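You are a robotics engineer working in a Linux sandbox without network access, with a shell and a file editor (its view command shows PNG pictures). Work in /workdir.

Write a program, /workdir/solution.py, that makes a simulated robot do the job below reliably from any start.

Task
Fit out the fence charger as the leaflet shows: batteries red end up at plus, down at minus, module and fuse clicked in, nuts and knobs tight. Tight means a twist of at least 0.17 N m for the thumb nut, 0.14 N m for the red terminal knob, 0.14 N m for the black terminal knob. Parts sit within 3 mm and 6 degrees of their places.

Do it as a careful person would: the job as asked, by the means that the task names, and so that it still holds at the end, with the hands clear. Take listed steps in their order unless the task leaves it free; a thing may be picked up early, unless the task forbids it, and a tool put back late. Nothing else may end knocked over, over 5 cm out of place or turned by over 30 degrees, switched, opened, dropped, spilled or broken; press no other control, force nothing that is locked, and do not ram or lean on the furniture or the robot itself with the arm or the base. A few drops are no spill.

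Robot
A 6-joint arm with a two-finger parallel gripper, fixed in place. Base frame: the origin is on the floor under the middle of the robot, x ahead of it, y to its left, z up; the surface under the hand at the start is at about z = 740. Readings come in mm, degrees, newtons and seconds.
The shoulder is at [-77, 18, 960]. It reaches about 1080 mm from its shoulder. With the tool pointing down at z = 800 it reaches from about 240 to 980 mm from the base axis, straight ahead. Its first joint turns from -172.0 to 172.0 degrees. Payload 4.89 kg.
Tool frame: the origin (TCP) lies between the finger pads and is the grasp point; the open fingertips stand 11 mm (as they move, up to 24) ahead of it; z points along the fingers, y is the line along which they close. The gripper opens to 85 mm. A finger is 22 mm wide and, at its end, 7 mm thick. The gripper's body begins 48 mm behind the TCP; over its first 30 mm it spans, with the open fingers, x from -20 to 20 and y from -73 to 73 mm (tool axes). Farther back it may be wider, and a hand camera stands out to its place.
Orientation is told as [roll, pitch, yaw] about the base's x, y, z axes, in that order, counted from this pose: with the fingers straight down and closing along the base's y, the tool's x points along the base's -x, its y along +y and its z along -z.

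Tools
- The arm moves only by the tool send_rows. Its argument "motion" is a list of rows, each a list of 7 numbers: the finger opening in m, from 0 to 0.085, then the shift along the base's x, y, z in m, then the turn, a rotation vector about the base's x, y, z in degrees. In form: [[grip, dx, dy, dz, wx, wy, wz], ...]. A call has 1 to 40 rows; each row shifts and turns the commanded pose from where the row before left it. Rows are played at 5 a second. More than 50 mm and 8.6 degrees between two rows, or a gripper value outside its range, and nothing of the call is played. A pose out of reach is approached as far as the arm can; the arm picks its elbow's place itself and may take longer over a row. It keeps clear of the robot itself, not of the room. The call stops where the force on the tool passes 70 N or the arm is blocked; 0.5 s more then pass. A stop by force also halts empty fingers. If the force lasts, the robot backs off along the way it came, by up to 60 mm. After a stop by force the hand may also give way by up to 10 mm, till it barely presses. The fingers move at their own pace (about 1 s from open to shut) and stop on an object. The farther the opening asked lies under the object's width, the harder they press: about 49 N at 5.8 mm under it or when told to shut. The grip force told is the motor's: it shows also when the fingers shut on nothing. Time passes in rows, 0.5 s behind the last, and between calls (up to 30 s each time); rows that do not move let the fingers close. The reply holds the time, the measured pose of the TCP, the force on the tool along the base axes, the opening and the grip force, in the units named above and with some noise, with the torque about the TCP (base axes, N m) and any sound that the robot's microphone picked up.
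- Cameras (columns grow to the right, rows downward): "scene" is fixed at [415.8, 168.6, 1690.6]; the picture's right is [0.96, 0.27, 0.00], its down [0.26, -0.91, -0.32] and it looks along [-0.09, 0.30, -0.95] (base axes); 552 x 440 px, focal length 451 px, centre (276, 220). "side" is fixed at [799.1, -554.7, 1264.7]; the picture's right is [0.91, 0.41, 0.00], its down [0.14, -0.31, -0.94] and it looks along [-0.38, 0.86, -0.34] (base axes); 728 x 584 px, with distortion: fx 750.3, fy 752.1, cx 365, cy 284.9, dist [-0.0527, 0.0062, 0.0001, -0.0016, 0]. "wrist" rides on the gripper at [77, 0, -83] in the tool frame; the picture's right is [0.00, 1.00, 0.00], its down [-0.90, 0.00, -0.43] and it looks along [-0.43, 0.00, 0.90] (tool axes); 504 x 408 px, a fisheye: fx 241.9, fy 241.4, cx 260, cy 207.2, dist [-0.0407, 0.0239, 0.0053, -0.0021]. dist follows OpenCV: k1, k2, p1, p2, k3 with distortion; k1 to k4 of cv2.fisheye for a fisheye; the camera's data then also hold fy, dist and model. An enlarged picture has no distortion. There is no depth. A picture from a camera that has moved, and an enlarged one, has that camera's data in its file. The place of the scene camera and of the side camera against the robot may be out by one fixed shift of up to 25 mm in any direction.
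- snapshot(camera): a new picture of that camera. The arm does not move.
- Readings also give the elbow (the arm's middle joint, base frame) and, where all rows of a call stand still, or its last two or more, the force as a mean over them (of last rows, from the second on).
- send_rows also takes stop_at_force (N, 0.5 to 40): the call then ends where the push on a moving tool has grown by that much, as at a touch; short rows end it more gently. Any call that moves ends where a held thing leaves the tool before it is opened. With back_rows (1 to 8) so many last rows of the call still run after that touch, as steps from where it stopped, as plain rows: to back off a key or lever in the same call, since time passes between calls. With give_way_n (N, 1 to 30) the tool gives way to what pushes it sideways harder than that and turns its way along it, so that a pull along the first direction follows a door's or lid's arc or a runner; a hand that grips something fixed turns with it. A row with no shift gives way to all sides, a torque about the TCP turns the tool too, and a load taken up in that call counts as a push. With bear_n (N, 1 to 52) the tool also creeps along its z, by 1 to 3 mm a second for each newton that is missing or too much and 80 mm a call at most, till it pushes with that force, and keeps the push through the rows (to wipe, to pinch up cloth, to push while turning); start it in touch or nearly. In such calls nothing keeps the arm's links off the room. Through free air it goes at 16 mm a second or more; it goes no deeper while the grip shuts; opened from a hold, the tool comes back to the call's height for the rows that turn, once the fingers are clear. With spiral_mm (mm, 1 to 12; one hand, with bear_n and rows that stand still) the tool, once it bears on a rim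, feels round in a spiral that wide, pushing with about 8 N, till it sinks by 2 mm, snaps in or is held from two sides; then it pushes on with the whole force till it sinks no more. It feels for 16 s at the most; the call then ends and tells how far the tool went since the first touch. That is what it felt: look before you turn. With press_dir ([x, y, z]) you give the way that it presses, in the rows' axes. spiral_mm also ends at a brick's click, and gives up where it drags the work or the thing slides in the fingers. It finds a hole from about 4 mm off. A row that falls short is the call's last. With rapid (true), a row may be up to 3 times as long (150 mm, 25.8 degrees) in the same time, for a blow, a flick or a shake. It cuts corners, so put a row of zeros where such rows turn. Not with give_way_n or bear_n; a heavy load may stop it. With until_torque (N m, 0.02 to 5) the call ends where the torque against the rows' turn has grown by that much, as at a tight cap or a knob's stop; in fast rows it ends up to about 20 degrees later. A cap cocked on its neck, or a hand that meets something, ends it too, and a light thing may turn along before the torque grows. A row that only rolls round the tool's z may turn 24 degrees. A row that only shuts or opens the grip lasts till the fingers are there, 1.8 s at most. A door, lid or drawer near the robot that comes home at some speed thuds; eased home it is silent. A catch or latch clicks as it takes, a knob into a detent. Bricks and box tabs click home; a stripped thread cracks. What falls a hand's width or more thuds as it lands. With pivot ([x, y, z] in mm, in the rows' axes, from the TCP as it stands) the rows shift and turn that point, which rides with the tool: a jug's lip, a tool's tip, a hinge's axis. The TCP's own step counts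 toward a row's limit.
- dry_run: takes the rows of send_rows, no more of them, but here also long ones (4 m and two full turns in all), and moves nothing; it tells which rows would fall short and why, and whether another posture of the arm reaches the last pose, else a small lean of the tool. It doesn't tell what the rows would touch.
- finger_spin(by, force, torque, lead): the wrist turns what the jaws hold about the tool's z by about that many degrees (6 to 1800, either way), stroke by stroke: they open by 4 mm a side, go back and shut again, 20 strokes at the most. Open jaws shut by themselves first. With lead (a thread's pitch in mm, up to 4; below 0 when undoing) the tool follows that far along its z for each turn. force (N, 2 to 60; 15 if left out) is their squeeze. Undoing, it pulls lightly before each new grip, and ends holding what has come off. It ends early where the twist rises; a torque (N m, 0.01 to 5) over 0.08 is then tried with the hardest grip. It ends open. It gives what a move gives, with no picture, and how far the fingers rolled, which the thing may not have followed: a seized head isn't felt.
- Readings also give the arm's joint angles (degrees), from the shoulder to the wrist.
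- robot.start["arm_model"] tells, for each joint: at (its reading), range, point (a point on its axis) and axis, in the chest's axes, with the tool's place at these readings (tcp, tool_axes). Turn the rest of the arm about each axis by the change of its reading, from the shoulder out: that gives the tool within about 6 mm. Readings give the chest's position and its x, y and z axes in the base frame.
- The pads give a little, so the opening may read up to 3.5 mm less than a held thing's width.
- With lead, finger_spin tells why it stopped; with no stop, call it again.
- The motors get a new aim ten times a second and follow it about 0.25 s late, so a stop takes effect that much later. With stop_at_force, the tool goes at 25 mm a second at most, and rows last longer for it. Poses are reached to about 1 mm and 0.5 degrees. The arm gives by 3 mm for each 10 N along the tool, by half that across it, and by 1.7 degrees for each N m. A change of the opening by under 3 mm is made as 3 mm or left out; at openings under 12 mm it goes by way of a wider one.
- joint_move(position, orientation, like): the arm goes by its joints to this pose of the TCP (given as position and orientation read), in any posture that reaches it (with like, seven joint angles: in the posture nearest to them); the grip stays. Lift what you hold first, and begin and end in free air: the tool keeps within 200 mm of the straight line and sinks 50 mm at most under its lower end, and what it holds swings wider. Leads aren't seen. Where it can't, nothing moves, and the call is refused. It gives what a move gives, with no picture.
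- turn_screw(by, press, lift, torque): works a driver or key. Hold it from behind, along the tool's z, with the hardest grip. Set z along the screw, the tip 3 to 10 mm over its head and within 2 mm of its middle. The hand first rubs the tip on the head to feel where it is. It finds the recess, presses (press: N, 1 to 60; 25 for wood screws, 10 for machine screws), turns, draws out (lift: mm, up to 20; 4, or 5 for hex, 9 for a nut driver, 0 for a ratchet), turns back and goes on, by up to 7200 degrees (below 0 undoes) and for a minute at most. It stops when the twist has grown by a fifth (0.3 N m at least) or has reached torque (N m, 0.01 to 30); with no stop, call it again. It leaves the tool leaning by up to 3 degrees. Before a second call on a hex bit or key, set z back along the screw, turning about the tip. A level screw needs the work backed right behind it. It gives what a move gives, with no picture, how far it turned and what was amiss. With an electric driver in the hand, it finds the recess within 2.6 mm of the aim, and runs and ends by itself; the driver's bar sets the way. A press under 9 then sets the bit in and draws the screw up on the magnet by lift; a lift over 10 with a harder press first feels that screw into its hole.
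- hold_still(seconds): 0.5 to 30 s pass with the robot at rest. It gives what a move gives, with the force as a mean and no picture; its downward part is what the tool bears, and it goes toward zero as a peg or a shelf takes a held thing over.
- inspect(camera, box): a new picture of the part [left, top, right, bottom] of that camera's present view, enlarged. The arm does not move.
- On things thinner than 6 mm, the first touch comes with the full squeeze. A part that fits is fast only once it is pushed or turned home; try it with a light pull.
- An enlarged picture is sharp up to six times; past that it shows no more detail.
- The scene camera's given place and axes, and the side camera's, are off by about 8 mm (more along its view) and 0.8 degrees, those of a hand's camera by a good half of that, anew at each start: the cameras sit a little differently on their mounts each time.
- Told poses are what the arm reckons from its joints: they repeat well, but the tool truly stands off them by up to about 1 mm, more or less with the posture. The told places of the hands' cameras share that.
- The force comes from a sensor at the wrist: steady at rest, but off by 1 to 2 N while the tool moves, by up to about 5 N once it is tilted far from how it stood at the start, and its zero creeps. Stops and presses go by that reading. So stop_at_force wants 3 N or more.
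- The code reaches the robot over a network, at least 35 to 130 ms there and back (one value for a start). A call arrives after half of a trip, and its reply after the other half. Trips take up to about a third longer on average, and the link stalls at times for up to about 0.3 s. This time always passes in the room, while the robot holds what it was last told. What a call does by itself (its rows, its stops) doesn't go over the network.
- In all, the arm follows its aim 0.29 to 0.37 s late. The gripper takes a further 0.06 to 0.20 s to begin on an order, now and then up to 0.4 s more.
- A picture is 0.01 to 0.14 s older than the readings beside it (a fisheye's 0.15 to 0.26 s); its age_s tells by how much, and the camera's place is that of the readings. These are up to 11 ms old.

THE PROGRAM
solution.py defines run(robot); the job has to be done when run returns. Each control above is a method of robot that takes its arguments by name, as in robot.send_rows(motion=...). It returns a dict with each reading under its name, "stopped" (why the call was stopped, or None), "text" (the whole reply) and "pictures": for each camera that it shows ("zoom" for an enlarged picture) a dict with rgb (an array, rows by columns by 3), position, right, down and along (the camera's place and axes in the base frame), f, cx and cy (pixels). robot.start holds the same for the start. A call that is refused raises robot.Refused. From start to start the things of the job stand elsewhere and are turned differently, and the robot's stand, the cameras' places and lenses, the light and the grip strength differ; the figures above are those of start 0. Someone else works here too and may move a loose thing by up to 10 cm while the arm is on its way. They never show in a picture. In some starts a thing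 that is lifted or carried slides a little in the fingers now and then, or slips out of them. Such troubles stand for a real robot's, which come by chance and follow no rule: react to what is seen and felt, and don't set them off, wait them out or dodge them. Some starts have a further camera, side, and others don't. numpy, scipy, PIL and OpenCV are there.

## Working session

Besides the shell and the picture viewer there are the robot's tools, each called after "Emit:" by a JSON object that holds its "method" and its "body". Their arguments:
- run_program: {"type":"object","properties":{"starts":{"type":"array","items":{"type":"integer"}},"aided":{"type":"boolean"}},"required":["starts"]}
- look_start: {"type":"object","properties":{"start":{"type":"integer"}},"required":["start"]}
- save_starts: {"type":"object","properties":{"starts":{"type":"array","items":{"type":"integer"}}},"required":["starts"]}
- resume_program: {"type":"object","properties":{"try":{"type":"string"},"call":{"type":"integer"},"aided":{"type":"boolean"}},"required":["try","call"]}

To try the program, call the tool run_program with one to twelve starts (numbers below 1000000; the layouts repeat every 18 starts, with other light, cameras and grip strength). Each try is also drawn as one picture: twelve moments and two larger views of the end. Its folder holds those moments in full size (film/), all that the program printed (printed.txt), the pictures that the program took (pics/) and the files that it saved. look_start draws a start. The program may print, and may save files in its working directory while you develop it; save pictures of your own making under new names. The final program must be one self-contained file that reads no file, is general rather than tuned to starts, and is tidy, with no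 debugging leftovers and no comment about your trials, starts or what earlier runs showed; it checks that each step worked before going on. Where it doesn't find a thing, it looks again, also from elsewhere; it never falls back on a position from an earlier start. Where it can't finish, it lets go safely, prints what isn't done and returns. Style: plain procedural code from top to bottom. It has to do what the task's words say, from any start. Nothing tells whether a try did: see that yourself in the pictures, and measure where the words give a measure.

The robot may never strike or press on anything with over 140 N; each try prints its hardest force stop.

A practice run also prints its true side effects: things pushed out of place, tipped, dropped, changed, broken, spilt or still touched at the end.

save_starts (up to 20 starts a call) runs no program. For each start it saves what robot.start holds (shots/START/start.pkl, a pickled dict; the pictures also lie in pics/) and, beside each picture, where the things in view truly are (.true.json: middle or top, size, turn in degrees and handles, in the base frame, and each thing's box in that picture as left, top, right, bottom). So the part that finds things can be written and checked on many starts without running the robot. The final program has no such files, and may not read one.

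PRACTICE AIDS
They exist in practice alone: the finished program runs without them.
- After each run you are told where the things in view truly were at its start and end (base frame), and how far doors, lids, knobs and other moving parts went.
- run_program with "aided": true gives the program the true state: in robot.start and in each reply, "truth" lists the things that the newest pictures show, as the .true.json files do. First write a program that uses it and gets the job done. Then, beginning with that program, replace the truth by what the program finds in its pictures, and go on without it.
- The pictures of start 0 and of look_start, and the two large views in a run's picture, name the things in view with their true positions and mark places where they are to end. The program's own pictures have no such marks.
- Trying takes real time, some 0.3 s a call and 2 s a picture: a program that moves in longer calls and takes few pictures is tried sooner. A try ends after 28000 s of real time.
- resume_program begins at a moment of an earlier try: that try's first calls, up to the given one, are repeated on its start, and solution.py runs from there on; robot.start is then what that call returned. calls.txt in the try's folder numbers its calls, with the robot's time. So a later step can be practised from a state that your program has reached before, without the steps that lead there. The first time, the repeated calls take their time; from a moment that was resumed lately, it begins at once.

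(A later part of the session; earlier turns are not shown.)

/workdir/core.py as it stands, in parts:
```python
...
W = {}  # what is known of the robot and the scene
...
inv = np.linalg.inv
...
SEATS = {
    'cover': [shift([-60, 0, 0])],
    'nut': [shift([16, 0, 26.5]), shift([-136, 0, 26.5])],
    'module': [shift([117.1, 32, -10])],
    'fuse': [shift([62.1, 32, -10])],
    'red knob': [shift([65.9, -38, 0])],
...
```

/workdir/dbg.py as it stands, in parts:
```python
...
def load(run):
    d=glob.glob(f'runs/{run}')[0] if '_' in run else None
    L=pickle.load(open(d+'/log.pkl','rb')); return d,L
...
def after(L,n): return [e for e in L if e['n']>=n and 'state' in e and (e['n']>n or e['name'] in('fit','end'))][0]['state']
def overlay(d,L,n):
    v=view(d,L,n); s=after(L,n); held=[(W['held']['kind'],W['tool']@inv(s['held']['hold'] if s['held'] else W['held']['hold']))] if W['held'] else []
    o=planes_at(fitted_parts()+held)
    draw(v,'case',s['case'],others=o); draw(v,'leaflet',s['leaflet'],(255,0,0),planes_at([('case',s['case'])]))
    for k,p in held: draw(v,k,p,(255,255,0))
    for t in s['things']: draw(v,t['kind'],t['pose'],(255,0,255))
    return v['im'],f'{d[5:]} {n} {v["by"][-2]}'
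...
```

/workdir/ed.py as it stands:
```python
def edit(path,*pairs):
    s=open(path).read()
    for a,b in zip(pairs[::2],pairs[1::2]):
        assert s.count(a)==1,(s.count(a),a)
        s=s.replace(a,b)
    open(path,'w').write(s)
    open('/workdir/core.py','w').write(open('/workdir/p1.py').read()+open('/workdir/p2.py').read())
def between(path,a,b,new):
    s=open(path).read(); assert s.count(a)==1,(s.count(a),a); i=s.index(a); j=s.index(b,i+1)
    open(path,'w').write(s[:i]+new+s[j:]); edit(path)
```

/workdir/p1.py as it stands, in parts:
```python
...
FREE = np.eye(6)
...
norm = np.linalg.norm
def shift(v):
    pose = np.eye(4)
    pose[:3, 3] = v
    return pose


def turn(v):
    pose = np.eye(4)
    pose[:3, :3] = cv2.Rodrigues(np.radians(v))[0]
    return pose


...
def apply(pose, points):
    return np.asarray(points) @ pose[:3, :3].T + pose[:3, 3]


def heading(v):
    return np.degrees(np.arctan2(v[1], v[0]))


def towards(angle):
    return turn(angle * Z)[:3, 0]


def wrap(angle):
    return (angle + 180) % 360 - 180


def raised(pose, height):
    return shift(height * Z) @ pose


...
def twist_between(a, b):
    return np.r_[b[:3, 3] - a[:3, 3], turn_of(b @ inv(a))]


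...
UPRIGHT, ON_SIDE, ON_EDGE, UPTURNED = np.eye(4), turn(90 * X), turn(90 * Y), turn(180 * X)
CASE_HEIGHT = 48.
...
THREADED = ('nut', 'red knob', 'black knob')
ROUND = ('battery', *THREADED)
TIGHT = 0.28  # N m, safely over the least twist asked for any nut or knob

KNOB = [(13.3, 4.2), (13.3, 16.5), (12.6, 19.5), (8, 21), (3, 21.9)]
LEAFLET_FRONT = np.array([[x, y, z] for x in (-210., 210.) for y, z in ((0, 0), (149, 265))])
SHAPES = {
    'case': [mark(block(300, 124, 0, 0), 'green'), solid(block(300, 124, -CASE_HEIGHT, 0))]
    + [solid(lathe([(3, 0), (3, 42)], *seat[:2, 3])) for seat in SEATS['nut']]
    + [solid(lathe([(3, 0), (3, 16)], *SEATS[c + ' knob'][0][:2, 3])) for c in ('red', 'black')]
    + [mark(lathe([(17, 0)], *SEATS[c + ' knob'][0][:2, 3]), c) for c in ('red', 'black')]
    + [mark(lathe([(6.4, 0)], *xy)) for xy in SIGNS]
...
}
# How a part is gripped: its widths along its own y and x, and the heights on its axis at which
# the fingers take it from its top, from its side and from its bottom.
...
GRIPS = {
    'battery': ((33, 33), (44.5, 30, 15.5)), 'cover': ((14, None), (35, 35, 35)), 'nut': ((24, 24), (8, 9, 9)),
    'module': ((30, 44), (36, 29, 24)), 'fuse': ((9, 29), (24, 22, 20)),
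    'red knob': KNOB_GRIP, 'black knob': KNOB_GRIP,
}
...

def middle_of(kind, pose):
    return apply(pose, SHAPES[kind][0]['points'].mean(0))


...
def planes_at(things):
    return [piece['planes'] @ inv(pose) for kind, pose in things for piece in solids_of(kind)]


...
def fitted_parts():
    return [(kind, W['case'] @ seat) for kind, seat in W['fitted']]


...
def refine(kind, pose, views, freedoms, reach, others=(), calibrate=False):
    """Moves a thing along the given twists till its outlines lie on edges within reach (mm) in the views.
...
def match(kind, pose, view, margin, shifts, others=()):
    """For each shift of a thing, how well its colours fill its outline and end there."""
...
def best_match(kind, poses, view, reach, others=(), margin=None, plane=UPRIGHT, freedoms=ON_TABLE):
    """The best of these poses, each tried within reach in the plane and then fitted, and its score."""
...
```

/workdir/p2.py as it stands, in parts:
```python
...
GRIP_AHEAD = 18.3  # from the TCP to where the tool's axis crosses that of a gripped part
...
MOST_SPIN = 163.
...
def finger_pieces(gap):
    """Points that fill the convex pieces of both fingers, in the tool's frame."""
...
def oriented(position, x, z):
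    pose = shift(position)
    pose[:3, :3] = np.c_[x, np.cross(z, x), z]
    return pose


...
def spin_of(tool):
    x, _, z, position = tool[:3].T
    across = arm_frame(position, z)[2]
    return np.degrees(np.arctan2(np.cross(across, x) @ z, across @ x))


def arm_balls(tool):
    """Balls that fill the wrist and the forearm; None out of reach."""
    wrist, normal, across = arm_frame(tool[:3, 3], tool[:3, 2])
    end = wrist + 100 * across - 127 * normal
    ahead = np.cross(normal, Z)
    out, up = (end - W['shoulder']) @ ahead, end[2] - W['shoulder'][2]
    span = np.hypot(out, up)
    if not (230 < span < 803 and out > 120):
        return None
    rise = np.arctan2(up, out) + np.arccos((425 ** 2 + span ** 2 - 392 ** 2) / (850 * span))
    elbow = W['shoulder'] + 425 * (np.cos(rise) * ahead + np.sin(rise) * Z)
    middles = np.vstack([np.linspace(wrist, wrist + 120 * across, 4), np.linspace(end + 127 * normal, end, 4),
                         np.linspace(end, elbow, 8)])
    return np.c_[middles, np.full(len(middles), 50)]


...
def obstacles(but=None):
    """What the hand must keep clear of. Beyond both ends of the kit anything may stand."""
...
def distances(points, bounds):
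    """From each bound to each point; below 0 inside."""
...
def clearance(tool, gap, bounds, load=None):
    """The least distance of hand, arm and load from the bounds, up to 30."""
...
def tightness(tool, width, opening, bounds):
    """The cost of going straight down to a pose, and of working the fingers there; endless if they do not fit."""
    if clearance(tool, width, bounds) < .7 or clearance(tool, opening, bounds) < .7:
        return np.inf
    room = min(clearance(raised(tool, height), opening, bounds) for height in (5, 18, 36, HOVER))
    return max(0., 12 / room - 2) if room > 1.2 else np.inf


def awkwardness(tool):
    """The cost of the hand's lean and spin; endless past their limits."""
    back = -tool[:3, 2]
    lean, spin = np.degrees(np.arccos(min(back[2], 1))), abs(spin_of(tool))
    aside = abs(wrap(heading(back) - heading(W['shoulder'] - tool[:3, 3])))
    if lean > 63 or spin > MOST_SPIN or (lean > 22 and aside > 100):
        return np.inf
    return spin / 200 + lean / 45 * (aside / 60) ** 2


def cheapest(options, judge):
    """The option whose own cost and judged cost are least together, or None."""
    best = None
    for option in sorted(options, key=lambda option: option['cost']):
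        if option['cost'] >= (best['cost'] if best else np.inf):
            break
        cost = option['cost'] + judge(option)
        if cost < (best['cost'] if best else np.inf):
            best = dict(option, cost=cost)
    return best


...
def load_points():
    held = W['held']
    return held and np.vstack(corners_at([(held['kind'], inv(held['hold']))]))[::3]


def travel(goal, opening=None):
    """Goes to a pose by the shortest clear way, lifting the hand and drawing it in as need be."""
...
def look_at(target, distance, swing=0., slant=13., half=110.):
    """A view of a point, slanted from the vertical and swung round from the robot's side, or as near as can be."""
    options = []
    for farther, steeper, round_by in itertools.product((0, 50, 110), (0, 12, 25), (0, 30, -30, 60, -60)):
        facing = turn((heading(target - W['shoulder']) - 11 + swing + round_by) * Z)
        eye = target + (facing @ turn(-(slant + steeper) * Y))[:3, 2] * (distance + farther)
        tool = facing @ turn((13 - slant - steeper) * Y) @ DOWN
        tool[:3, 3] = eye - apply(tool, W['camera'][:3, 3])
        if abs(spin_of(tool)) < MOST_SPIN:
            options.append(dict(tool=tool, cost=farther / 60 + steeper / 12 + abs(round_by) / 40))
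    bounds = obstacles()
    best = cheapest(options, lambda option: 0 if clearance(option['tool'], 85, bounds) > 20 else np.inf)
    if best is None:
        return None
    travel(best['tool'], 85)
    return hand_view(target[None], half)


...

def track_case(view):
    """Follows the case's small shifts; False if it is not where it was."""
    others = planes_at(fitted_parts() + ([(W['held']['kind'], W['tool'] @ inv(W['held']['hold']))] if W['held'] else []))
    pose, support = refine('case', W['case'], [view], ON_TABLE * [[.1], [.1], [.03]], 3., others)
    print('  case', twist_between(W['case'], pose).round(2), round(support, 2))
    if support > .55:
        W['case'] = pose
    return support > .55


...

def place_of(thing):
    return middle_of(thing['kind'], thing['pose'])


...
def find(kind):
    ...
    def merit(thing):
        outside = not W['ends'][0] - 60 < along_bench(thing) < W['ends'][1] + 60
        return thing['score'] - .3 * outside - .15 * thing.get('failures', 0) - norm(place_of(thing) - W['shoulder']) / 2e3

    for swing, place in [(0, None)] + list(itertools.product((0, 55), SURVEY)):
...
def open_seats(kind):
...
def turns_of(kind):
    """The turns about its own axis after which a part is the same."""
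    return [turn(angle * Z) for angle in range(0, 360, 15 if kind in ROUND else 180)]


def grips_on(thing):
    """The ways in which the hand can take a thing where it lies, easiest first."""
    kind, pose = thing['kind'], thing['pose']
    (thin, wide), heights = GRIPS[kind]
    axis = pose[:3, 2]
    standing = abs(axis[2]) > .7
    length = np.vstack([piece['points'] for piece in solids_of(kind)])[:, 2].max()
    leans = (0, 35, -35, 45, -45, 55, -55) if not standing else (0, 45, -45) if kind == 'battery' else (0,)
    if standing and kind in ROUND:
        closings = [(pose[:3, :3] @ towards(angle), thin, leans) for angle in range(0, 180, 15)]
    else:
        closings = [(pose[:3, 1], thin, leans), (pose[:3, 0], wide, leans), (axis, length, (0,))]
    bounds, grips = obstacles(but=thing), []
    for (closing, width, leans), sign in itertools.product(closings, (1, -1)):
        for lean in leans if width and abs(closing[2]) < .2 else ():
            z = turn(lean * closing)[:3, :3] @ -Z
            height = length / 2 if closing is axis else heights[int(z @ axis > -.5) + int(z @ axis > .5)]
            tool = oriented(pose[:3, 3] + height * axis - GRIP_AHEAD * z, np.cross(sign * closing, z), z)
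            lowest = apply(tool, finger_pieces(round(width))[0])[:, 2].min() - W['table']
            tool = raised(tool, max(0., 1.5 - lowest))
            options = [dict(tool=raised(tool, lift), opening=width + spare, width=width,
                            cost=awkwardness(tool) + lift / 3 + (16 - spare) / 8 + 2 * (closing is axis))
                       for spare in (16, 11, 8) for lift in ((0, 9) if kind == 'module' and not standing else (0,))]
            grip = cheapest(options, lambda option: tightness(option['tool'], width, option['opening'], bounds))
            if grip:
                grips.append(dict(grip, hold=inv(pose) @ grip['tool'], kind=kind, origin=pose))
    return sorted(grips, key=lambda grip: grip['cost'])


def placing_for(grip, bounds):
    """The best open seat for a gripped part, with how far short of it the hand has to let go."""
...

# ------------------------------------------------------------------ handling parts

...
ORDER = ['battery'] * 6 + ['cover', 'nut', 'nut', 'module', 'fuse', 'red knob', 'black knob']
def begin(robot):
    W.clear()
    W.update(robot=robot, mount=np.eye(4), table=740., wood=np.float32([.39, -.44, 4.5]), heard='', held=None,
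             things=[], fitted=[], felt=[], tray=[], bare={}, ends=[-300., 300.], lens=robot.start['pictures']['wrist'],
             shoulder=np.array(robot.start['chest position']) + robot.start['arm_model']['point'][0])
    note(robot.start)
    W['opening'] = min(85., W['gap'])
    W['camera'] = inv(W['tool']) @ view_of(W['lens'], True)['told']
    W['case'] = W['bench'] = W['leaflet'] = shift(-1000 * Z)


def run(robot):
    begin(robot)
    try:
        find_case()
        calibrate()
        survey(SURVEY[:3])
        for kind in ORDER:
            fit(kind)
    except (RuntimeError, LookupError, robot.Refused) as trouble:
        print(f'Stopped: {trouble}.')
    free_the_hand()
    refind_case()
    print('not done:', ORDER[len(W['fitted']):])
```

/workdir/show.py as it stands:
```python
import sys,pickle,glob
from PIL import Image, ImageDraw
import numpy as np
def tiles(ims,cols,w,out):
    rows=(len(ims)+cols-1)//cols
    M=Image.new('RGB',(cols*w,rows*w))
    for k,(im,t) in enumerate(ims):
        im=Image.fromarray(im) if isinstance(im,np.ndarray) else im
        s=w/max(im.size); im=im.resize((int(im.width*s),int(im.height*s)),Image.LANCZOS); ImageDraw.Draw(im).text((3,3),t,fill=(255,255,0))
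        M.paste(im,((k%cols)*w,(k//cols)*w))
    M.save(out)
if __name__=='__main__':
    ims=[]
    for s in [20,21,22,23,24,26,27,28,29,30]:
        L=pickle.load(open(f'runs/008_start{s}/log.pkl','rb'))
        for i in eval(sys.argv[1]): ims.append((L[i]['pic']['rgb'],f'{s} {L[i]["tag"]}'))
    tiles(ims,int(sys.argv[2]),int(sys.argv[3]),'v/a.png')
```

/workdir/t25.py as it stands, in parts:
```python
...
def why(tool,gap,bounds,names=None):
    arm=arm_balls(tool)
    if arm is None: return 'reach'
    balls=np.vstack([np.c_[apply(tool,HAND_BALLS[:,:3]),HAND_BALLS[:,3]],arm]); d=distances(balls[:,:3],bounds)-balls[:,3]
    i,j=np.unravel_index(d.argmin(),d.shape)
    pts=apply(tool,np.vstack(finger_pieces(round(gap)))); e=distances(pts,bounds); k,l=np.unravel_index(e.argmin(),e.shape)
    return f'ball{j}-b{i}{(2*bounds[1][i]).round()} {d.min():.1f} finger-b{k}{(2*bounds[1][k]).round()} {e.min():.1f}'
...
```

```bash
cd /workdir && cat > t26.py <<'E'
from t25 import *
d,L=load('010_start5'); W.clear(); W.update(after(L,80))
print('case',W['case'][:3,3],heading(W['case'][:3,0]),'shoulder',W['shoulder'],'plus',W['plus'],'fitted',[s[:2,3] for k,s in W['fitted']], 'robot in case frame',apply(inv(W['case']),W['shoulder']))
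for th in [t for t in W['things'] if t['kind']=='battery']:
    b=obstacles(but=th); print(place_of(th),heading(th['pose'][:3,2])-heading(W['shoulder']-place_of(th)),th['score'])
    for g in grips_on(th):
        p=placing_for(g,b)
        print('  grip',g['width'],round(g['cost'],1),'lean',np.degrees(np.arccos(-g['tool'][2,2])).round(),'spin',round(spin_of(g['tool'])),'hold z',g['hold'][:3,3].round(),p and (p['seat'][:2,3],round(p['cost'],1),p['short']))
E
python t26.py; python dbg.py 480 010_start5:78,80,103,130
```

```text
case [587.69 256.49 787.44] 108.6331527579037 shoulder [ 60.    0.1 960.1] plus [np.True_, np.False_, np.True_, np.False_, np.True_, np.False_] fitted [array([-107.2,  -23.6]), array([-12.8,  23.6]), array([-60. ,  23.6])] robot in case frame [-74.35 581.95 172.66]
[609.34 573.3  761.44] 134.2110574933143 0.923057467021658
  grip 33 1.2 lean 0.0 spin 35 hold z [ 0. 18. 30.] None
  grip 33 1.7 lean 0.0 spin -145 hold z [ 0. 18. 30.] None
  grip 33 2.0 lean 35.0 spin 38 hold z [ 0. 15.  5.] (array([-60. , -23.6]), np.float64(11.4), 20)
  grip 33 2.1 lean 45.0 spin 36 hold z [ 0. 13.  3.] (array([-60. , -23.6]), np.float64(10.4), 15)
  grip 59.6 2.3 lean 0.0 spin -55 hold z [ 0. 18. 30.] None
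  grip 33 2.5 lean 35.0 spin -142 hold z [ 0. 15.  5.] (array([-60. , -23.6]), np.float64(9.7), 15)
  grip 59.6 2.6 lean 0.0 spin 125 hold z [ 0. 18. 30.] None
  grip 33 2.7 lean 45.0 spin -144 hold z [ 0. 13.  3.] (array([-60. , -23.6]), np.float64(9.6), 15)
  grip 33 2.8 lean 55.0 spin -148 hold z [ 0. 10.  1.] (array([-60. , -23.6]), np.float64(9.3), 10)
[609.68 517.15 761.44] 137.06058013197475 0.9030675928121008
  grip 33 1.2 lean 0.0 spin 32 hold z [ 0. 18. 30.] None
  grip 33 1.7 lean 0.0 spin -148 hold z [ 0. 18. 30.] None
  grip 33 2.0 lean 35.0 spin 34 hold z [ 0. 15.  5.] (array([-60. , -23.6]), np.float64(11.4), 20)
  grip 33 2.1 lean 45.0 spin 33 hold z [-0. 13.  3.] (array([-60. , -23.6]), np.float64(10.4), 15)
  grip 59.6 2.3 lean 0.0 spin -58 hold z [ 0. 18. 30.] None
  grip 33 2.5 lean 35.0 spin -146 hold z [ 0. 15.  5.] (array([-60. , -23.6]), np.float64(9.7), 15)
  grip 59.6 2.6 lean 0.0 spin 122 hold z [ 0. 18. 30.] None
  grip 33 2.6 lean 45.0 spin -147 hold z [-0. 13.  3.] (array([-60. , -23.6]), np.float64(9.6), 15)
  grip 33 2.8 lean 55.0 spin -151 hold z [-0. 10.  1.] (array([-60. , -23.6]), np.float64(9.3), 10)
[641.28 461.03 761.44] 321.5432704271371 0.8465623101818804
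  grip 33 1.1 lean 0.0 spin 29 hold z [-0. 18. 30.] None
  grip 33 1.8 lean 0.0 spin -151 hold z [-0. 18. 30.] None
  grip 59.6 2.3 lean 0.0 spin -61 hold z [ 0. 18. 30.] None
  grip 59.6 2.6 lean 0.0 spin 119 hold z [ 0. 18. 30.] None
```

View /workdir/v/a.png

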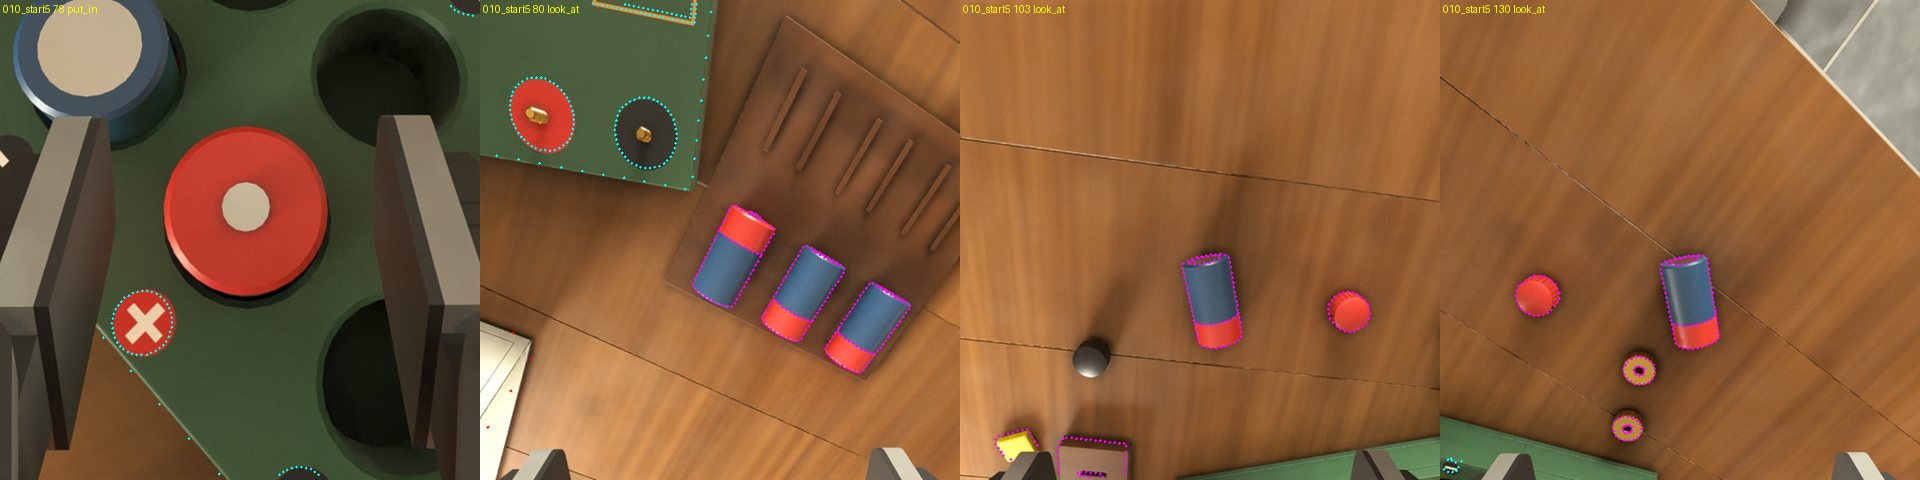

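```bash
cd /workdir && python - <<'E'
from ed import *
import re
s=open('p2.py').read()
s='\n'.join(l+'  # dbg' if re.match(r"\s*print\((?!f'(Trying|Stopped))",l) and not l.endswith('# dbg') and 'not done' not in l else l for l in s.split('\n'))
open('p2.py','w').write(s)
edit('p2.py',"    if not (230 < span < 803 and out > 120):\n","    if not 150 < span < 803 or out < 40 or norm((wrist - W['shoulder'])[:2]) < 190:\n")
between('p2.py',"def awkwardness(tool):","def cheapest(",'''def awkwardness(tool):
    """The cost of the hand's lean and spin, endless past their limits, and of earlier trouble in this pose."""
    back, inwards = -tool[:3, 2], W['shoulder'] - tool[:3, 3]
    lean, aside = np.degrees(np.arccos(np.clip(back[2], -1, 1))), abs(wrap(heading(back) - heading(inwards)))
    if lean > 63 or (lean > 22 and aside > 100):
        return np.inf
    spin = abs(spin_of(tool))
    if spin > MOST_SPIN:
        return np.inf
    troubles = sum((abs(tool - other) < [.2, .2, .2, 15]).all() for other in W['troubles'])
    return spin / 200 + lean / 45 * (aside / 60) ** 2 + 4 * troubles


''')
between('p2.py',"def track_case(view):","def place_of(",'''def over_case():
    """The bodies that may hide parts of the case."""
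    held = W['held']
    return planes_at(fitted_parts() + ([(held['kind'], W['tool'] @ inv(held['hold']))] if held else []))


def track_case(view):
    """Follows the case's small shifts; False if the view does not show it where it was."""
    level = raised(W['case'], W['table'] + CASE_HEIGHT - W['case'][2, 3])
    pose, support = refine('case', level, [view], FREE[[0, 1, 2, 5]] * [[.1], [.1], [.1], [.03]], 3., over_case())
    print('  case', twist_between(W['case'], pose).round(2), round(support, 2))  # dbg
    if support > .6:
        W['case'] = pose
    return support > .6


def refind_case():
    """Looks at the case from above and finds it anew if it has been moved."""
    for swing in (0, 50, -50):
        view = look_at(W['case'][:3, 3], 380, swing, half=130)
        if view is None:
            continue
        if not track_case(view):
            poses = [W['case'] @ turn(yaw * Z) for yaw in range(-45, 46, 3)]
            pose, score = best_match('case', poses, view, 130, over_case(), 6.)
            print('  case moved', twist_between(W['case'], pose).round(2), round(score, 2))  # dbg
            if score < .5:
                continue
            W['case'] = pose
            track_case(view)
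        return view
    raise RuntimeError('the case is not to be seen')


''')
edit('p2.py',"""    bounds = obstacles()
    best = cheapest(options, lambda option: 0 if clearance(option['tool'], 85, bounds) > 20 else np.inf)
    if best is None:
        return None
    travel(best['tool'], 85)
""","""    bounds, load = obstacles(), load_points()
    best = cheapest(options, lambda option: 0 if clearance(option['tool'], 85, bounds, load) > 20 else np.inf)
    if best is None:
        return None
    travel(best['tool'], None if W['held'] else 85)
""",
"""        return thing['score'] - .3 * outside - .15 * thing.get('failures', 0) - norm(place_of(thing) - W['shoulder']) / 2e3
""","""        troubles = sum(norm(place_of(thing) - other[:3, 3]) < 35 for other in W['troubles'])
        return thing['score'] - .3 * outside - .15 * troubles - norm(place_of(thing) - W['shoulder']) / 2e3
""",
"things=[], fitted=[], felt=[],","things=[], fitted=[], felt=[], troubles=[],")
between('p2.py',"def grips_on(thing):","# ------------------------------------------------------------------ handling parts",'''def grips_on(kind, pose, bounds):
    """The ways in which the hand can take a part in this pose, easiest first."""
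    (thin, wide), heights = GRIPS[kind]
    axis = pose[:3, 2]
    standing = abs(axis[2]) > .7
    leans = (0, 35, -35, 45, -45, 55, -55) if not standing else (0, 45, -45) if kind == 'battery' else (0,)
    if standing and kind in ROUND:
        closings = [(pose[:3, :3] @ towards(angle), thin, leans) for angle in range(0, 180, 15)]
    else:
        closings = [(pose[:3, 1], thin, leans), (pose[:3, 0], wide, leans), (axis, length_of(kind), (0,))]
    grips = []
    for (closing, width, leans), sign in itertools.product(closings, (1, -1)):
        for lean in leans if width and abs(closing[2]) < .2 else ():
            z = turn(lean * closing)[:3, :3] @ -Z
            height = width / 2 if closing is axis else heights[int(z @ axis > -.5) + int(z @ axis > .5)]
            tool = oriented(pose[:3, 3] + height * axis - GRIP_AHEAD * z, np.cross(sign * closing, z), z)
            lowest = apply(tool, finger_pieces(round(width))[0])[:, 2].min() - W['table']
            tool = raised(tool, max(0., 1.5 - lowest))
            cost = awkwardness(tool) + 2 * (closing is axis)
            options = [dict(tool=raised(tool, lift), opening=width + spare, cost=cost + lift / 3 + (16 - spare) / 8)
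                       for spare in (16, 11, 8) for lift in ((0, 9) if kind == 'module' and not standing else (0,))]
            grip = cheapest(options, lambda option: tightness(option['tool'], width, option['opening'], bounds))
            if grip:
                grips.append(dict(grip, width=width, hold=inv(pose) @ grip['tool'], kind=kind, origin=pose))
    return sorted(grips, key=lambda grip: grip['cost'])


def placing_for(grip, bounds):
    """The best open seat for a gripped part, with how far short of it the hand has to let go."""
    kind, options = grip['kind'], []
    for seat, own_turn in itertools.product(open_seats(kind), turns_of(kind)):
        tool = W['case'] @ seat @ own_turn @ grip['hold']
        cost = awkwardness(tool)
        if kind == 'battery':  # far bores first, so that no battery stands in the way of the next
            cost += (900 - norm(apply(W['case'], seat[:3, 3] * [1, 1, 0]) - W['shoulder'])) / 40
        for short in SHORT_OF_SEAT[kind]:
            options.append(dict(seat=seat @ own_turn, short=short, tool=raised(tool, short), cost=cost + short / 6))
    return cheapest(options, lambda option: tightness(option['tool'], grip['width'], grip['width'] + 6, bounds))


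def grip_for_seat(grips, bounds):
    """The best of the easiest few grips that take a part straight to a seat, or None."""
    placings = ((grip, placing_for(grip, bounds)) for grip in grips)
    plans = itertools.islice(((grip['cost'] + way['cost'], grip) for grip, way in placings if way), 3)
    return min(plans, key=lambda plan: plan[0], default=(0, None))[1]


def better_rest(kind, grips, bounds):
    """A grip and a pose on a bare spot from which the part can then be taken straight to a seat."""
    spots = [spot for spot in W['bare'].values() if spot is not None
             and np.sort(distances(spot[None] + 10 * Z, bounds)[:, 0])[1] > 65]
    spots.sort(key=lambda spot: norm(spot - W['bench'][:3, 3]) + 2 * abs(norm((spot - W['shoulder'])[:2]) - 560))
    orientation, height = LAID_DOWN.get(kind, (UPRIGHT, 0))
    for spot, yaw in itertools.product(spots[:24:2], (0, 180, 30, -30, 150, -150, 60, -60, 120, -120)):
        facing = shift(spot + height * Z) @ turn((heading(W['shoulder'] - spot) + 90 + yaw) * Z)
        pose = facing @ orientation @ shift(-20 * Z * (kind in LAID_DOWN))
        options = [dict(grip=grip, pose=pose @ own_turn, tool=pose @ own_turn @ grip['hold'])
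                   for grip in grips for own_turn in turns_of(kind)]
        options = [dict(option, cost=option['grip']['cost'] + awkwardness(option['tool']))
                   for option in options if abs(option['tool'][2, 1]) < .1]
        best = cheapest(options, lambda o: tightness(o['tool'], o['grip']['width'], o['grip']['width'] + 12, bounds))
        if best and all(grip_for_seat(grips_on(kind, pose @ inv(orientation) @ turn(by * Z) @ orientation, bounds), bounds)
                        for by in (-6, 6)):
            return best['grip'], best['pose']
    return None


def plan_for(thing):
    """A grip that takes a part straight to a seat, or else a grip and a better place for it on the table."""
    kind, bounds = thing['kind'], obstacles(but=thing)
    grips = grips_on(kind, thing['pose'], bounds)
    grip = grip_for_seat(grips, bounds)
    if grip and (grip['cost'] < grips[0]['cost'] + 4 or kind not in PLUGS):
        return grip, None
    plan = better_rest(kind, grips, bounds) or (grip, None)
    if plan[0] is None:
        W['troubles'].append(shift(place_of(thing)))
        raise RuntimeError(f'there is no room to grip the {kind}')
    return plan


''')
edit('p1.py',"ROUND = ('battery', *THREADED)\n","""ROUND = ('battery', *THREADED)
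PLUGS = ('module', 'fuse')
# How far over its seat a part may be let go.
SHORT_OF_SEAT = {'battery': (10, 15, 20, 25, 29), 'cover': (0,), 'nut': (6,), 'module': (0,), 'fuse': (0,),
                 'red knob': (6,), 'black knob': (6,)}
""","# How a part is gripped:","LAID_DOWN = {'battery': (ON_SIDE, 16.5), 'module': (ON_SIDE, 15), 'fuse': (ON_SIDE, 4.5)}\n# How a part is gripped:",
"def middle_of(","""def length_of(kind):
    return max(piece['points'][:, 2].max() for piece in SHAPES[kind])


def middle_of(""")
E
cat > sim.py <<'E'
from dbg import *
import core,time,copy
def describe(t): return f"lean {np.degrees(np.arccos(np.clip(-t[2,2],-1,1))):.0f} spin {spin_of(t):.0f}"
def simulate(run,jitter=None,verbose=True):
    d,L=load(run); W.clear(); W.update(copy.deepcopy([e for e in L if e['name']=='fit'][0]['state'])); W['troubles']=[]
    t=[t for e in L for t in (e.get('reply',{}).get('truth') or []) if t['name']=='leaflet'][0]
    true=shift(t['centre'])@turn(t['yaw']*Z)
    if true[:3,1]@W['bench'][:3,1]<0: true=true@turn(180*Z)
    W['leaflet']=true@shift([0,-96.5,-133])
    if jitter: jitter()
    out=[]; t0=time.time()
    for kind in ORDER:
        for a in range(6):
            c=[t for t in W['things'] if t['kind']==kind]
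            if not c: out.append(f'[no {kind}]'); W['fitted'].append((kind,open_seats(kind)[0])); break
            th=max(c,key=lambda t:t['score']-norm(place_of(t)-W['shoulder'])/2e3-.15*sum(norm(place_of(t)-o[:3,3])<35 for o in W['troubles']))
            try: g,rest=plan_for(th)
            except RuntimeError as e: out.append(f'<{kind} NOROOM>'); continue
            W['things']=[t for t in W['things'] if t is not th]
            if rest is not None:
                W['things'].append(dict(th,pose=rest,score=1.5)); out.append(f'({kind} moved: {describe(g["tool"])} to {rest[:2,3].round()} {describe(rest@g["hold"])})'); continue
            p=placing_for(g,obstacles()); W['fitted'].append((kind,p['seat']))
            if kind in PLUGS or g['cost']>4: out.append(f'{kind}: {describe(g["tool"])} c{g["cost"]:.1f} > {describe(p["tool"])} c{p["cost"]:.1f};')
            break
        else: out.append(f'FAILED {kind}'); W['fitted'].append((kind,open_seats(kind)[0]))
    if verbose: print(run,f'{time.time()-t0:.0f}s',' '.join(out))
    return out
RUNS=['009_start0']+[f'010_start{s}' for s in (1,2,3,4,5,6,7,8,9,10,11,15)]
if __name__=='__main__':
    for r in RUNS: simulate(r)
E
python sim.py
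```

```text
009_start0 2s module: lean 35 spin 62 c2.2 > lean 55 spin -10 c0.0; fuse: lean 0 spin 65 c0.3 > lean 0 spin 84 c0.4;
010_start1 2s module: lean 0 spin 2 c0.0 > lean 0 spin -54 c0.3; (fuse moved: lean 0 spin -115 to [127. 584.] lean 0 spin -14) fuse: lean 45 spin -15 c0.1 > lean 45 spin -146 c7.0;
010_start2 25s (battery moved: lean 0 spin 32 to [ 93. 582.] lean 0 spin -14) (battery moved: lean 0 spin 26 to [ 93. 582.] lean 0 spin -14) <battery NOROOM> <battery NOROOM> <battery NOROOM> <battery NOROOM> <battery NOROOM> <battery NOROOM> FAILED battery <battery NOROOM> <battery NOROOM> <battery NOROOM> <battery NOROOM> <battery NOROOM> <battery NOROOM> FAILED battery module: lean 0 spin -4 c0.0 > lean 0 spin 6 c0.0; <fuse NOROOM> <fuse NOROOM> <fuse NOROOM> <fuse NOROOM> <fuse NOROOM> <fuse NOROOM> FAILED fuse <black knob NOROOM> <black knob NOROOM> <black knob NOROOM> <black knob NOROOM> <black knob NOROOM> <black knob NOROOM> FAILED black knob
010_start3 16s module: lean 0 spin -10 c0.4 > lean 0 spin -9 c0.0; <fuse NOROOM> <fuse NOROOM> <fuse NOROOM> <fuse NOROOM> <fuse NOROOM> <fuse NOROOM> FAILED fuse
010_start4 2s (battery moved: lean 0 spin -65 to [136. 554.] lean 0 spin -105) (battery moved: lean 0 spin 30 to [130. 515.] lean 0 spin -14) (battery moved: lean 0 spin 33 to [130. 515.] lean 0 spin -14) (module moved: lean 0 spin -100 to [152. 584.] lean 0 spin -44) module: lean 35 spin 127 c0.8 > lean 55 spin -3 c0.0; fuse: lean 0 spin 79 c0.4 > lean 0 spin -89 c0.4;
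010_start5 3s (battery moved: lean 0 spin 32 to [409. 462.] lean 0 spin -14) (battery moved: lean 0 spin 36 to [409. 462.] lean 0 spin -14) (battery moved: lean 0 spin 29 to [409. 462.] lean 0 spin -14) (battery moved: lean 0 spin 36 to [385. 430.] lean 0 spin -14) (battery moved: lean 0 spin 32 to [385. 430.] lean 0 spin -14) (module moved: lean 0 spin -108 to [399. 466.] lean 0 spin -45) module: lean 35 spin 126 c0.8 > lean 55 spin 5 c0.2; fuse: lean 35 spin 123 c0.8 > lean 55 spin 0 c5.8;
010_start6 14s module: lean 45 spin 145 c2.4 > lean 45 spin -13 c0.1; <fuse NOROOM> <fuse NOROOM> <fuse NOROOM> <fuse NOROOM> <fuse NOROOM> <fuse NOROOM> FAILED fuse
010_start7 7s (battery moved: lean 0 spin -67 to [226. 565.] lean 0 spin -104) module: lean 35 spin 96 c4.0 > lean 55 spin 2 c0.1; <fuse NOROOM> <fuse NOROOM> <fuse NOROOM> <fuse NOROOM> <fuse NOROOM> <fuse NOROOM> FAILED fuse
010_start8 2s module: lean 0 spin -6 c0.0 > lean 0 spin 23 c0.1; fuse: lean 35 spin 144 c0.7 > lean 55 spin 16 c6.2;
010_start9 18s (battery moved: lean 0 spin 20 to [314. 441.] lean 0 spin -14) (module moved: lean 0 spin 93 to [351. 508.] lean 0 spin -44) module: lean 35 spin 126 c0.8 > lean 55 spin -11 c0.1; <fuse NOROOM> <fuse NOROOM> <fuse NOROOM> <fuse NOROOM> <fuse NOROOM> <fuse NOROOM> FAILED fuse
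010_start10 2s (battery moved: lean 0 spin -147 to [176. 510.] lean 0 spin -16) (battery moved: lean 0 spin -154 to [167. 471.] lean 0 spin -15) module: lean 0 spin -11 c0.1 > lean 0 spin 20 c0.1; fuse: lean 55 spin 134 c0.8 > lean 35 spin 16 c6.0;
010_start11 2s (battery moved: lean 0 spin 29 to [225. 536.] lean 0 spin -13) module: lean 35 spin -148 c1.1 > lean 55 spin -13 c0.1; fuse: lean 0 spin 77 c0.4 > lean 0 spin 78 c0.4;
010_start15 17s (module moved: lean 0 spin -10 to [138. 567.] lean 0 spin 46) module: lean 35 spin 125 c0.8 > lean 55 spin -10 c0.0; <fuse NOROOM> <fuse NOROOM> <fuse NOROOM> <fuse NOROOM> <fuse NOROOM> <fuse NOROOM> FAILED fuse
```

```bash
cd /workdir && sed -i 's/for g in grips_on(th):/for g in grips_on(kind,th["pose"],b):/' t25.py && cat > t27.py <<'E'
from t25 import *
import copy
def setup(run):
    d,L=load(run); W.clear(); W.update(copy.deepcopy([e for e in L if e['name']=='fit'][0]['state'])); W['troubles']=[]
    t=[t for e in L for t in (e.get('reply',{}).get('truth') or []) if t['name']=='leaflet'][0]
    true=shift(t['centre'])@turn(t['yaw']*Z)
    if true[:3,1]@W['bench'][:3,1]<0: true=true@turn(180*Z)
    W['leaflet']=true@shift([0,-96.5,-133])
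if __name__=='__main__':
  for run in ('010_start5','010_start2'):
    setup(run); print(run,W['plus'])
    for th in [t for t in W['things'] if t['kind']=='battery']:
        b=obstacles(but=th); print(place_of(th),round(wrap(heading(th['pose'][:3,2])-heading(W['shoulder']-place_of(th)))),round(th['score'],2),
          [(round(np.degrees(np.arccos(-g['tool'][2,2]))),round(spin_of(g['tool'])),placing_for(g,b) is not None) for g in grips_on('battery',th['pose'],b) if g['width']==33])
  setup('010_start3'); W['things']=[]; W['fitted']=[(k,s) for k in('cover','nut','module') for s in SEATS[k]]; b=obstacles()
  for h in (24,27):
   for lean in (20,25,30,35,40,45,55):
    z=turn(lean*X)[:3,:3]@-Z
    for sgn in (1,):
        tool=W['case']@SEATS['fuse'][0]@oriented(h*Z-GRIP_AHEAD*z,np.cross(sgn*X,z),z); 
        if abs(spin_of(tool))>90: tool=tool@turn(180*Z)
        print(h,lean,round(spin_of(tool)),why(tool,29,b),'|',why(tool,35,b),'|',why(raised(tool,5),35,b))
E
python t27.py
```

```text
010_start5 [np.True_, np.False_, np.True_, np.False_, np.True_, np.False_]
[552.61 461.62 755.94] -43 0.87 [(0, 32, False), (0, -148, False)]
[552.17 518.35 755.94] -46 0.81 [(0, 36, False), (0, -144, False)]
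[518.45 573.37 761.44] 130 0.8 [(0, 39, False), (0, -141, False), (35, 43, True), (35, -137, True), (45, 41, True), (45, -139, True)]
[643.26 461.92 761.44] -39 0.79 [(0, 29, False), (0, -151, False)]
[614.93 576.   755.94] 133 0.76 [(0, 36, False), (0, -144, False)]
[615.35 518.62 755.94] 137 0.73 [(0, 32, False), (0, -148, False)]
010_start2 [np.True_, np.False_, np.True_, np.False_, np.True_, np.False_]
[169.34 820.66 761.04] -38 0.86 [(0, 29, False), (0, -151, False), (35, 30, True), (45, 28, True), (35, -150, True), (45, -152, True), (55, -155, True)]
[130.51 862.92 755.54] -41 0.86 [(0, 32, False), (0, -148, False)]
[ 68.05 878.25 761.04] 135 0.78 [(0, 35, False), (0, -145, False), (35, 37, True), (45, 34, True), (35, -143, True), (45, -146, True), (55, -150, True)]
[236.87 888.36 755.54] -34 0.77 [(0, 26, False), (0, -154, False)]
[174.92 907.45 755.54] 142 0.71 []
[134.8  947.78 755.54] 139 0.7 []
24 20 -5 ball4-b7[24. 24. 10.] 33.2 finger-b7[24. 24. 10.] 1.0 | ball4-b7[24. 24. 10.] 33.2 finger-b7[24. 24. 10.] 1.5 | ball4-b7[24. 24. 10.] 38.1 finger-b11[44. 30. 38.] 1.6
24 25 -5 ball4-b7[24. 24. 10.] 30.5 finger-b7[24. 24. 10.] -1.6 | ball4-b7[24. 24. 10.] 30.5 finger-b7[24. 24. 10.] -1.1 | ball4-b7[24. 24. 10.] 35.3 finger-b11[44. 30. 38.] 1.6
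24 30 -5 ball4-b7[24. 24. 10.] 27.7 finger-b7[24. 24. 10.] -4.3 | ball4-b7[24. 24. 10.] 27.7 finger-b7[24. 24. 10.] -3.9 | ball4-b7[24. 24. 10.] 32.5 finger-b7[24. 24. 10.] 1.1
24 35 -4 ball4-b7[24. 24. 10.] 25.0 finger-b7[24. 24. 10.] -2.8 | ball4-b7[24. 24. 10.] 25.0 finger-b7[24. 24. 10.] -3.2 | ball4-b7[24. 24. 10.] 29.7 finger-b7[24. 24. 10.] -1.8
24 40 -4 ball4-b7[24. 24. 10.] 22.6 finger-b7[24. 24. 10.] -3.9 | ball4-b7[24. 24. 10.] 22.6 finger-b7[24. 24. 10.] -4.4 | ball4-b7[24. 24. 10.] 27.0 finger-b7[24. 24. 10.] -4.9
24 45 -4 ball4-b7[24. 24. 10.] 20.6 finger-b7[24. 24. 10.] -4.3 | ball4-b7[24. 24. 10.] 20.6 finger-b7[24. 24. 10.] -3.9 | ball4-b7[24. 24. 10.] 24.7 finger-b7[24. 24. 10.] -2.1
24 55 -3 ball4-b5[172.  92.  26.] 16.4 finger-b5[172.  92.  26.] -5.7 | ball4-b5[172.  92.  26.] 16.4 finger-b5[172.  92.  26.] -5.4 | ball4-b5[172.  92.  26.] 21.1 finger-b7[24. 24. 10.] -2.6
27 20 -5 ball4-b7[24. 24. 10.] 36.1 finger-b7[24. 24. 10.] 4.0 | ball4-b7[24. 24. 10.] 36.1 finger-b11[44. 30. 38.] 1.6 | ball4-b7[24. 24. 10.] 41.0 finger-b11[44. 30. 38.] 1.6
27 25 -5 ball4-b7[24. 24. 10.] 33.4 finger-b7[24. 24. 10.] 1.4 | ball4-b7[24. 24. 10.] 33.4 finger-b11[44. 30. 38.] 1.6 | ball4-b7[24. 24. 10.] 38.2 finger-b11[44. 30. 38.] 1.6
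27 30 -5 ball4-b7[24. 24. 10.] 30.6 finger-b7[24. 24. 10.] -1.3 | ball4-b7[24. 24. 10.] 30.6 finger-b7[24. 24. 10.] -0.9 | ball4-b7[24. 24. 10.] 35.4 finger-b11[44. 30. 38.] 1.6
27 35 -4 ball4-b7[24. 24. 10.] 27.8 finger-b7[24. 24. 10.] -4.1 | ball4-b7[24. 24. 10.] 27.8 finger-b7[24. 24. 10.] -3.8 | ball4-b7[24. 24. 10.] 32.5 finger-b7[24. 24. 10.] 1.2
27 40 -4 ball4-b7[24. 24. 10.] 25.2 finger-b7[24. 24. 10.] -2.7 | ball4-b7[24. 24. 10.] 25.2 finger-b7[24. 24. 10.] -3.1 | ball4-b7[24. 24. 10.] 29.7 finger-b7[24. 24. 10.] -1.9
27 45 -4 ball4-b7[24. 24. 10.] 23.0 finger-b7[24. 24. 10.] -4.3 | ball4-b7[24. 24. 10.] 23.0 finger-b7[24. 24. 10.] -4.1 | ball4-b7[24. 24. 10.] 27.2 finger-b7[24. 24. 10.] -4.9
27 55 -3 ball4-b5[172.  92.  26.] 19.2 finger-b7[24. 24. 10.] -3.2 | ball4-b5[172.  92.  26.] 19.2 finger-b7[24. 24. 10.] -2.9 | ball4-b7[24. 24. 10.] 23.3 finger-b7[24. 24. 10.] -4.9
```

```bash
cd /workdir && grep -h "battery at" runs/010_start*/log.txt | awk '{print $7}' | sort | uniq -c; cat > t28.py <<'E'
from dbg import *
from sim import RUNS
ims=[]
for r in RUNS:
    d,L=load(r); out=[]
    for e in L:
        if e['name']=='inspect' and e['by'][-2]=='look_at' and e['by'][-3] in('survey','find'):
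            s=after(L,e['n']); h=[t for t in s['things'] if t['kind']=='holder']
            if h:
                k=(tuple(h[0]['pose'][:2,3].round(1)),round(heading(h[0]['pose'][:3,0]),1),round(h[0]['score'],2))
                if not out or out[-1][1:]!=k: out.append((e['n'],*k))
    print(r,[(n,[float(x) for x in p],float(y),float(sc)) for n,p,y,sc in out][:5])
    if out and len(ims)<8: ims.append(overlay(d,L,out[-1][0]))
tiles(ims,4,480,'v/a.png')
E
python t28.py
```

```text
      1 750.
      1 751.
      1 753.
      2 754.
      3 756.]
     12 761.]
     57 762.]
     11 763.]
      2 770.
      2 771.
      2 772.
      2 790.
      2 791.
      2 792.
      2 808.
      1 809.
      1 836.
      1 837.
      1 871.
      1 872.
      4 873.
      3 874.
009_start0 [(23, [544.7, 371.1], -45.7, 0.54), (25, [547.3, 365.6], -44.4, 0.5), (179, [542.7, 368.2], -45.5, 0.29), (642, [545.9, 367.0], -45.3, 0.53), (679, [541.9, 368.4], -45.4, 0.34)]
010_start1 [(19, [436.4, 474.7], -45.0, 0.48), (21, [442.8, 473.2], -44.7, 0.49)]
010_start2 [(21, [514.4, 545.3], 130.5, 0.42), (23, [515.2, 544.7], 135.8, 0.38)]
010_start3 [(21, [509.6, 473.3], -40.8, 0.47), (311, [506.2, 474.6], 134.6, 0.47), (345, [513.1, 480.6], 134.8, 0.31)]
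010_start4 [(243, [475.3, 446.0], 135.0, 0.43)]
010_start5 [(19, [592.1, 26.0], 90.5, 0.46), (21, [597.0, 22.1], -90.5, 0.5)]
010_start6 [(19, [563.0, -21.3], -89.8, 0.35), (21, [595.5, -26.6], 91.2, 0.5)]
010_start7 [(21, [544.7, 509.1], -46.0, 0.55), (23, [548.0, 501.6], -45.8, 0.59)]
010_start8 [(19, [440.5, 472.4], 133.4, 0.38), (21, [444.9, 475.4], 135.9, 0.37), (397, [435.8, 473.7], -44.3, 0.38), (434, [442.0, 481.4], -44.6, 0.35), (501, [440.3, 477.7], 135.6, 0.38)]
010_start9 [(19, [652.4, 473.0], -45.6, 0.48), (21, [652.3, 468.9], -42.3, 0.52), (448, [655.8, 472.1], 137.3, 0.36), (532, [652.8, 469.4], -42.2, 0.52), (591, [648.8, 475.0], -41.7, 0.46)]
010_start10 []
010_start11 [(23, [545.0, 432.6], -44.0, 0.51), (366, [588.9, 482.2], 133.0, 0.39), (475, [589.7, 480.9], 133.9, 0.29), (594, [589.5, 481.5], 134.3, 0.29), (711, [590.1, 480.7], 133.8, 0.3)]
010_start15 [(468, [472.6, 437.5], -47.3, 0.39), (506, [472.2, 437.4], -45.6, 0.48)]
```

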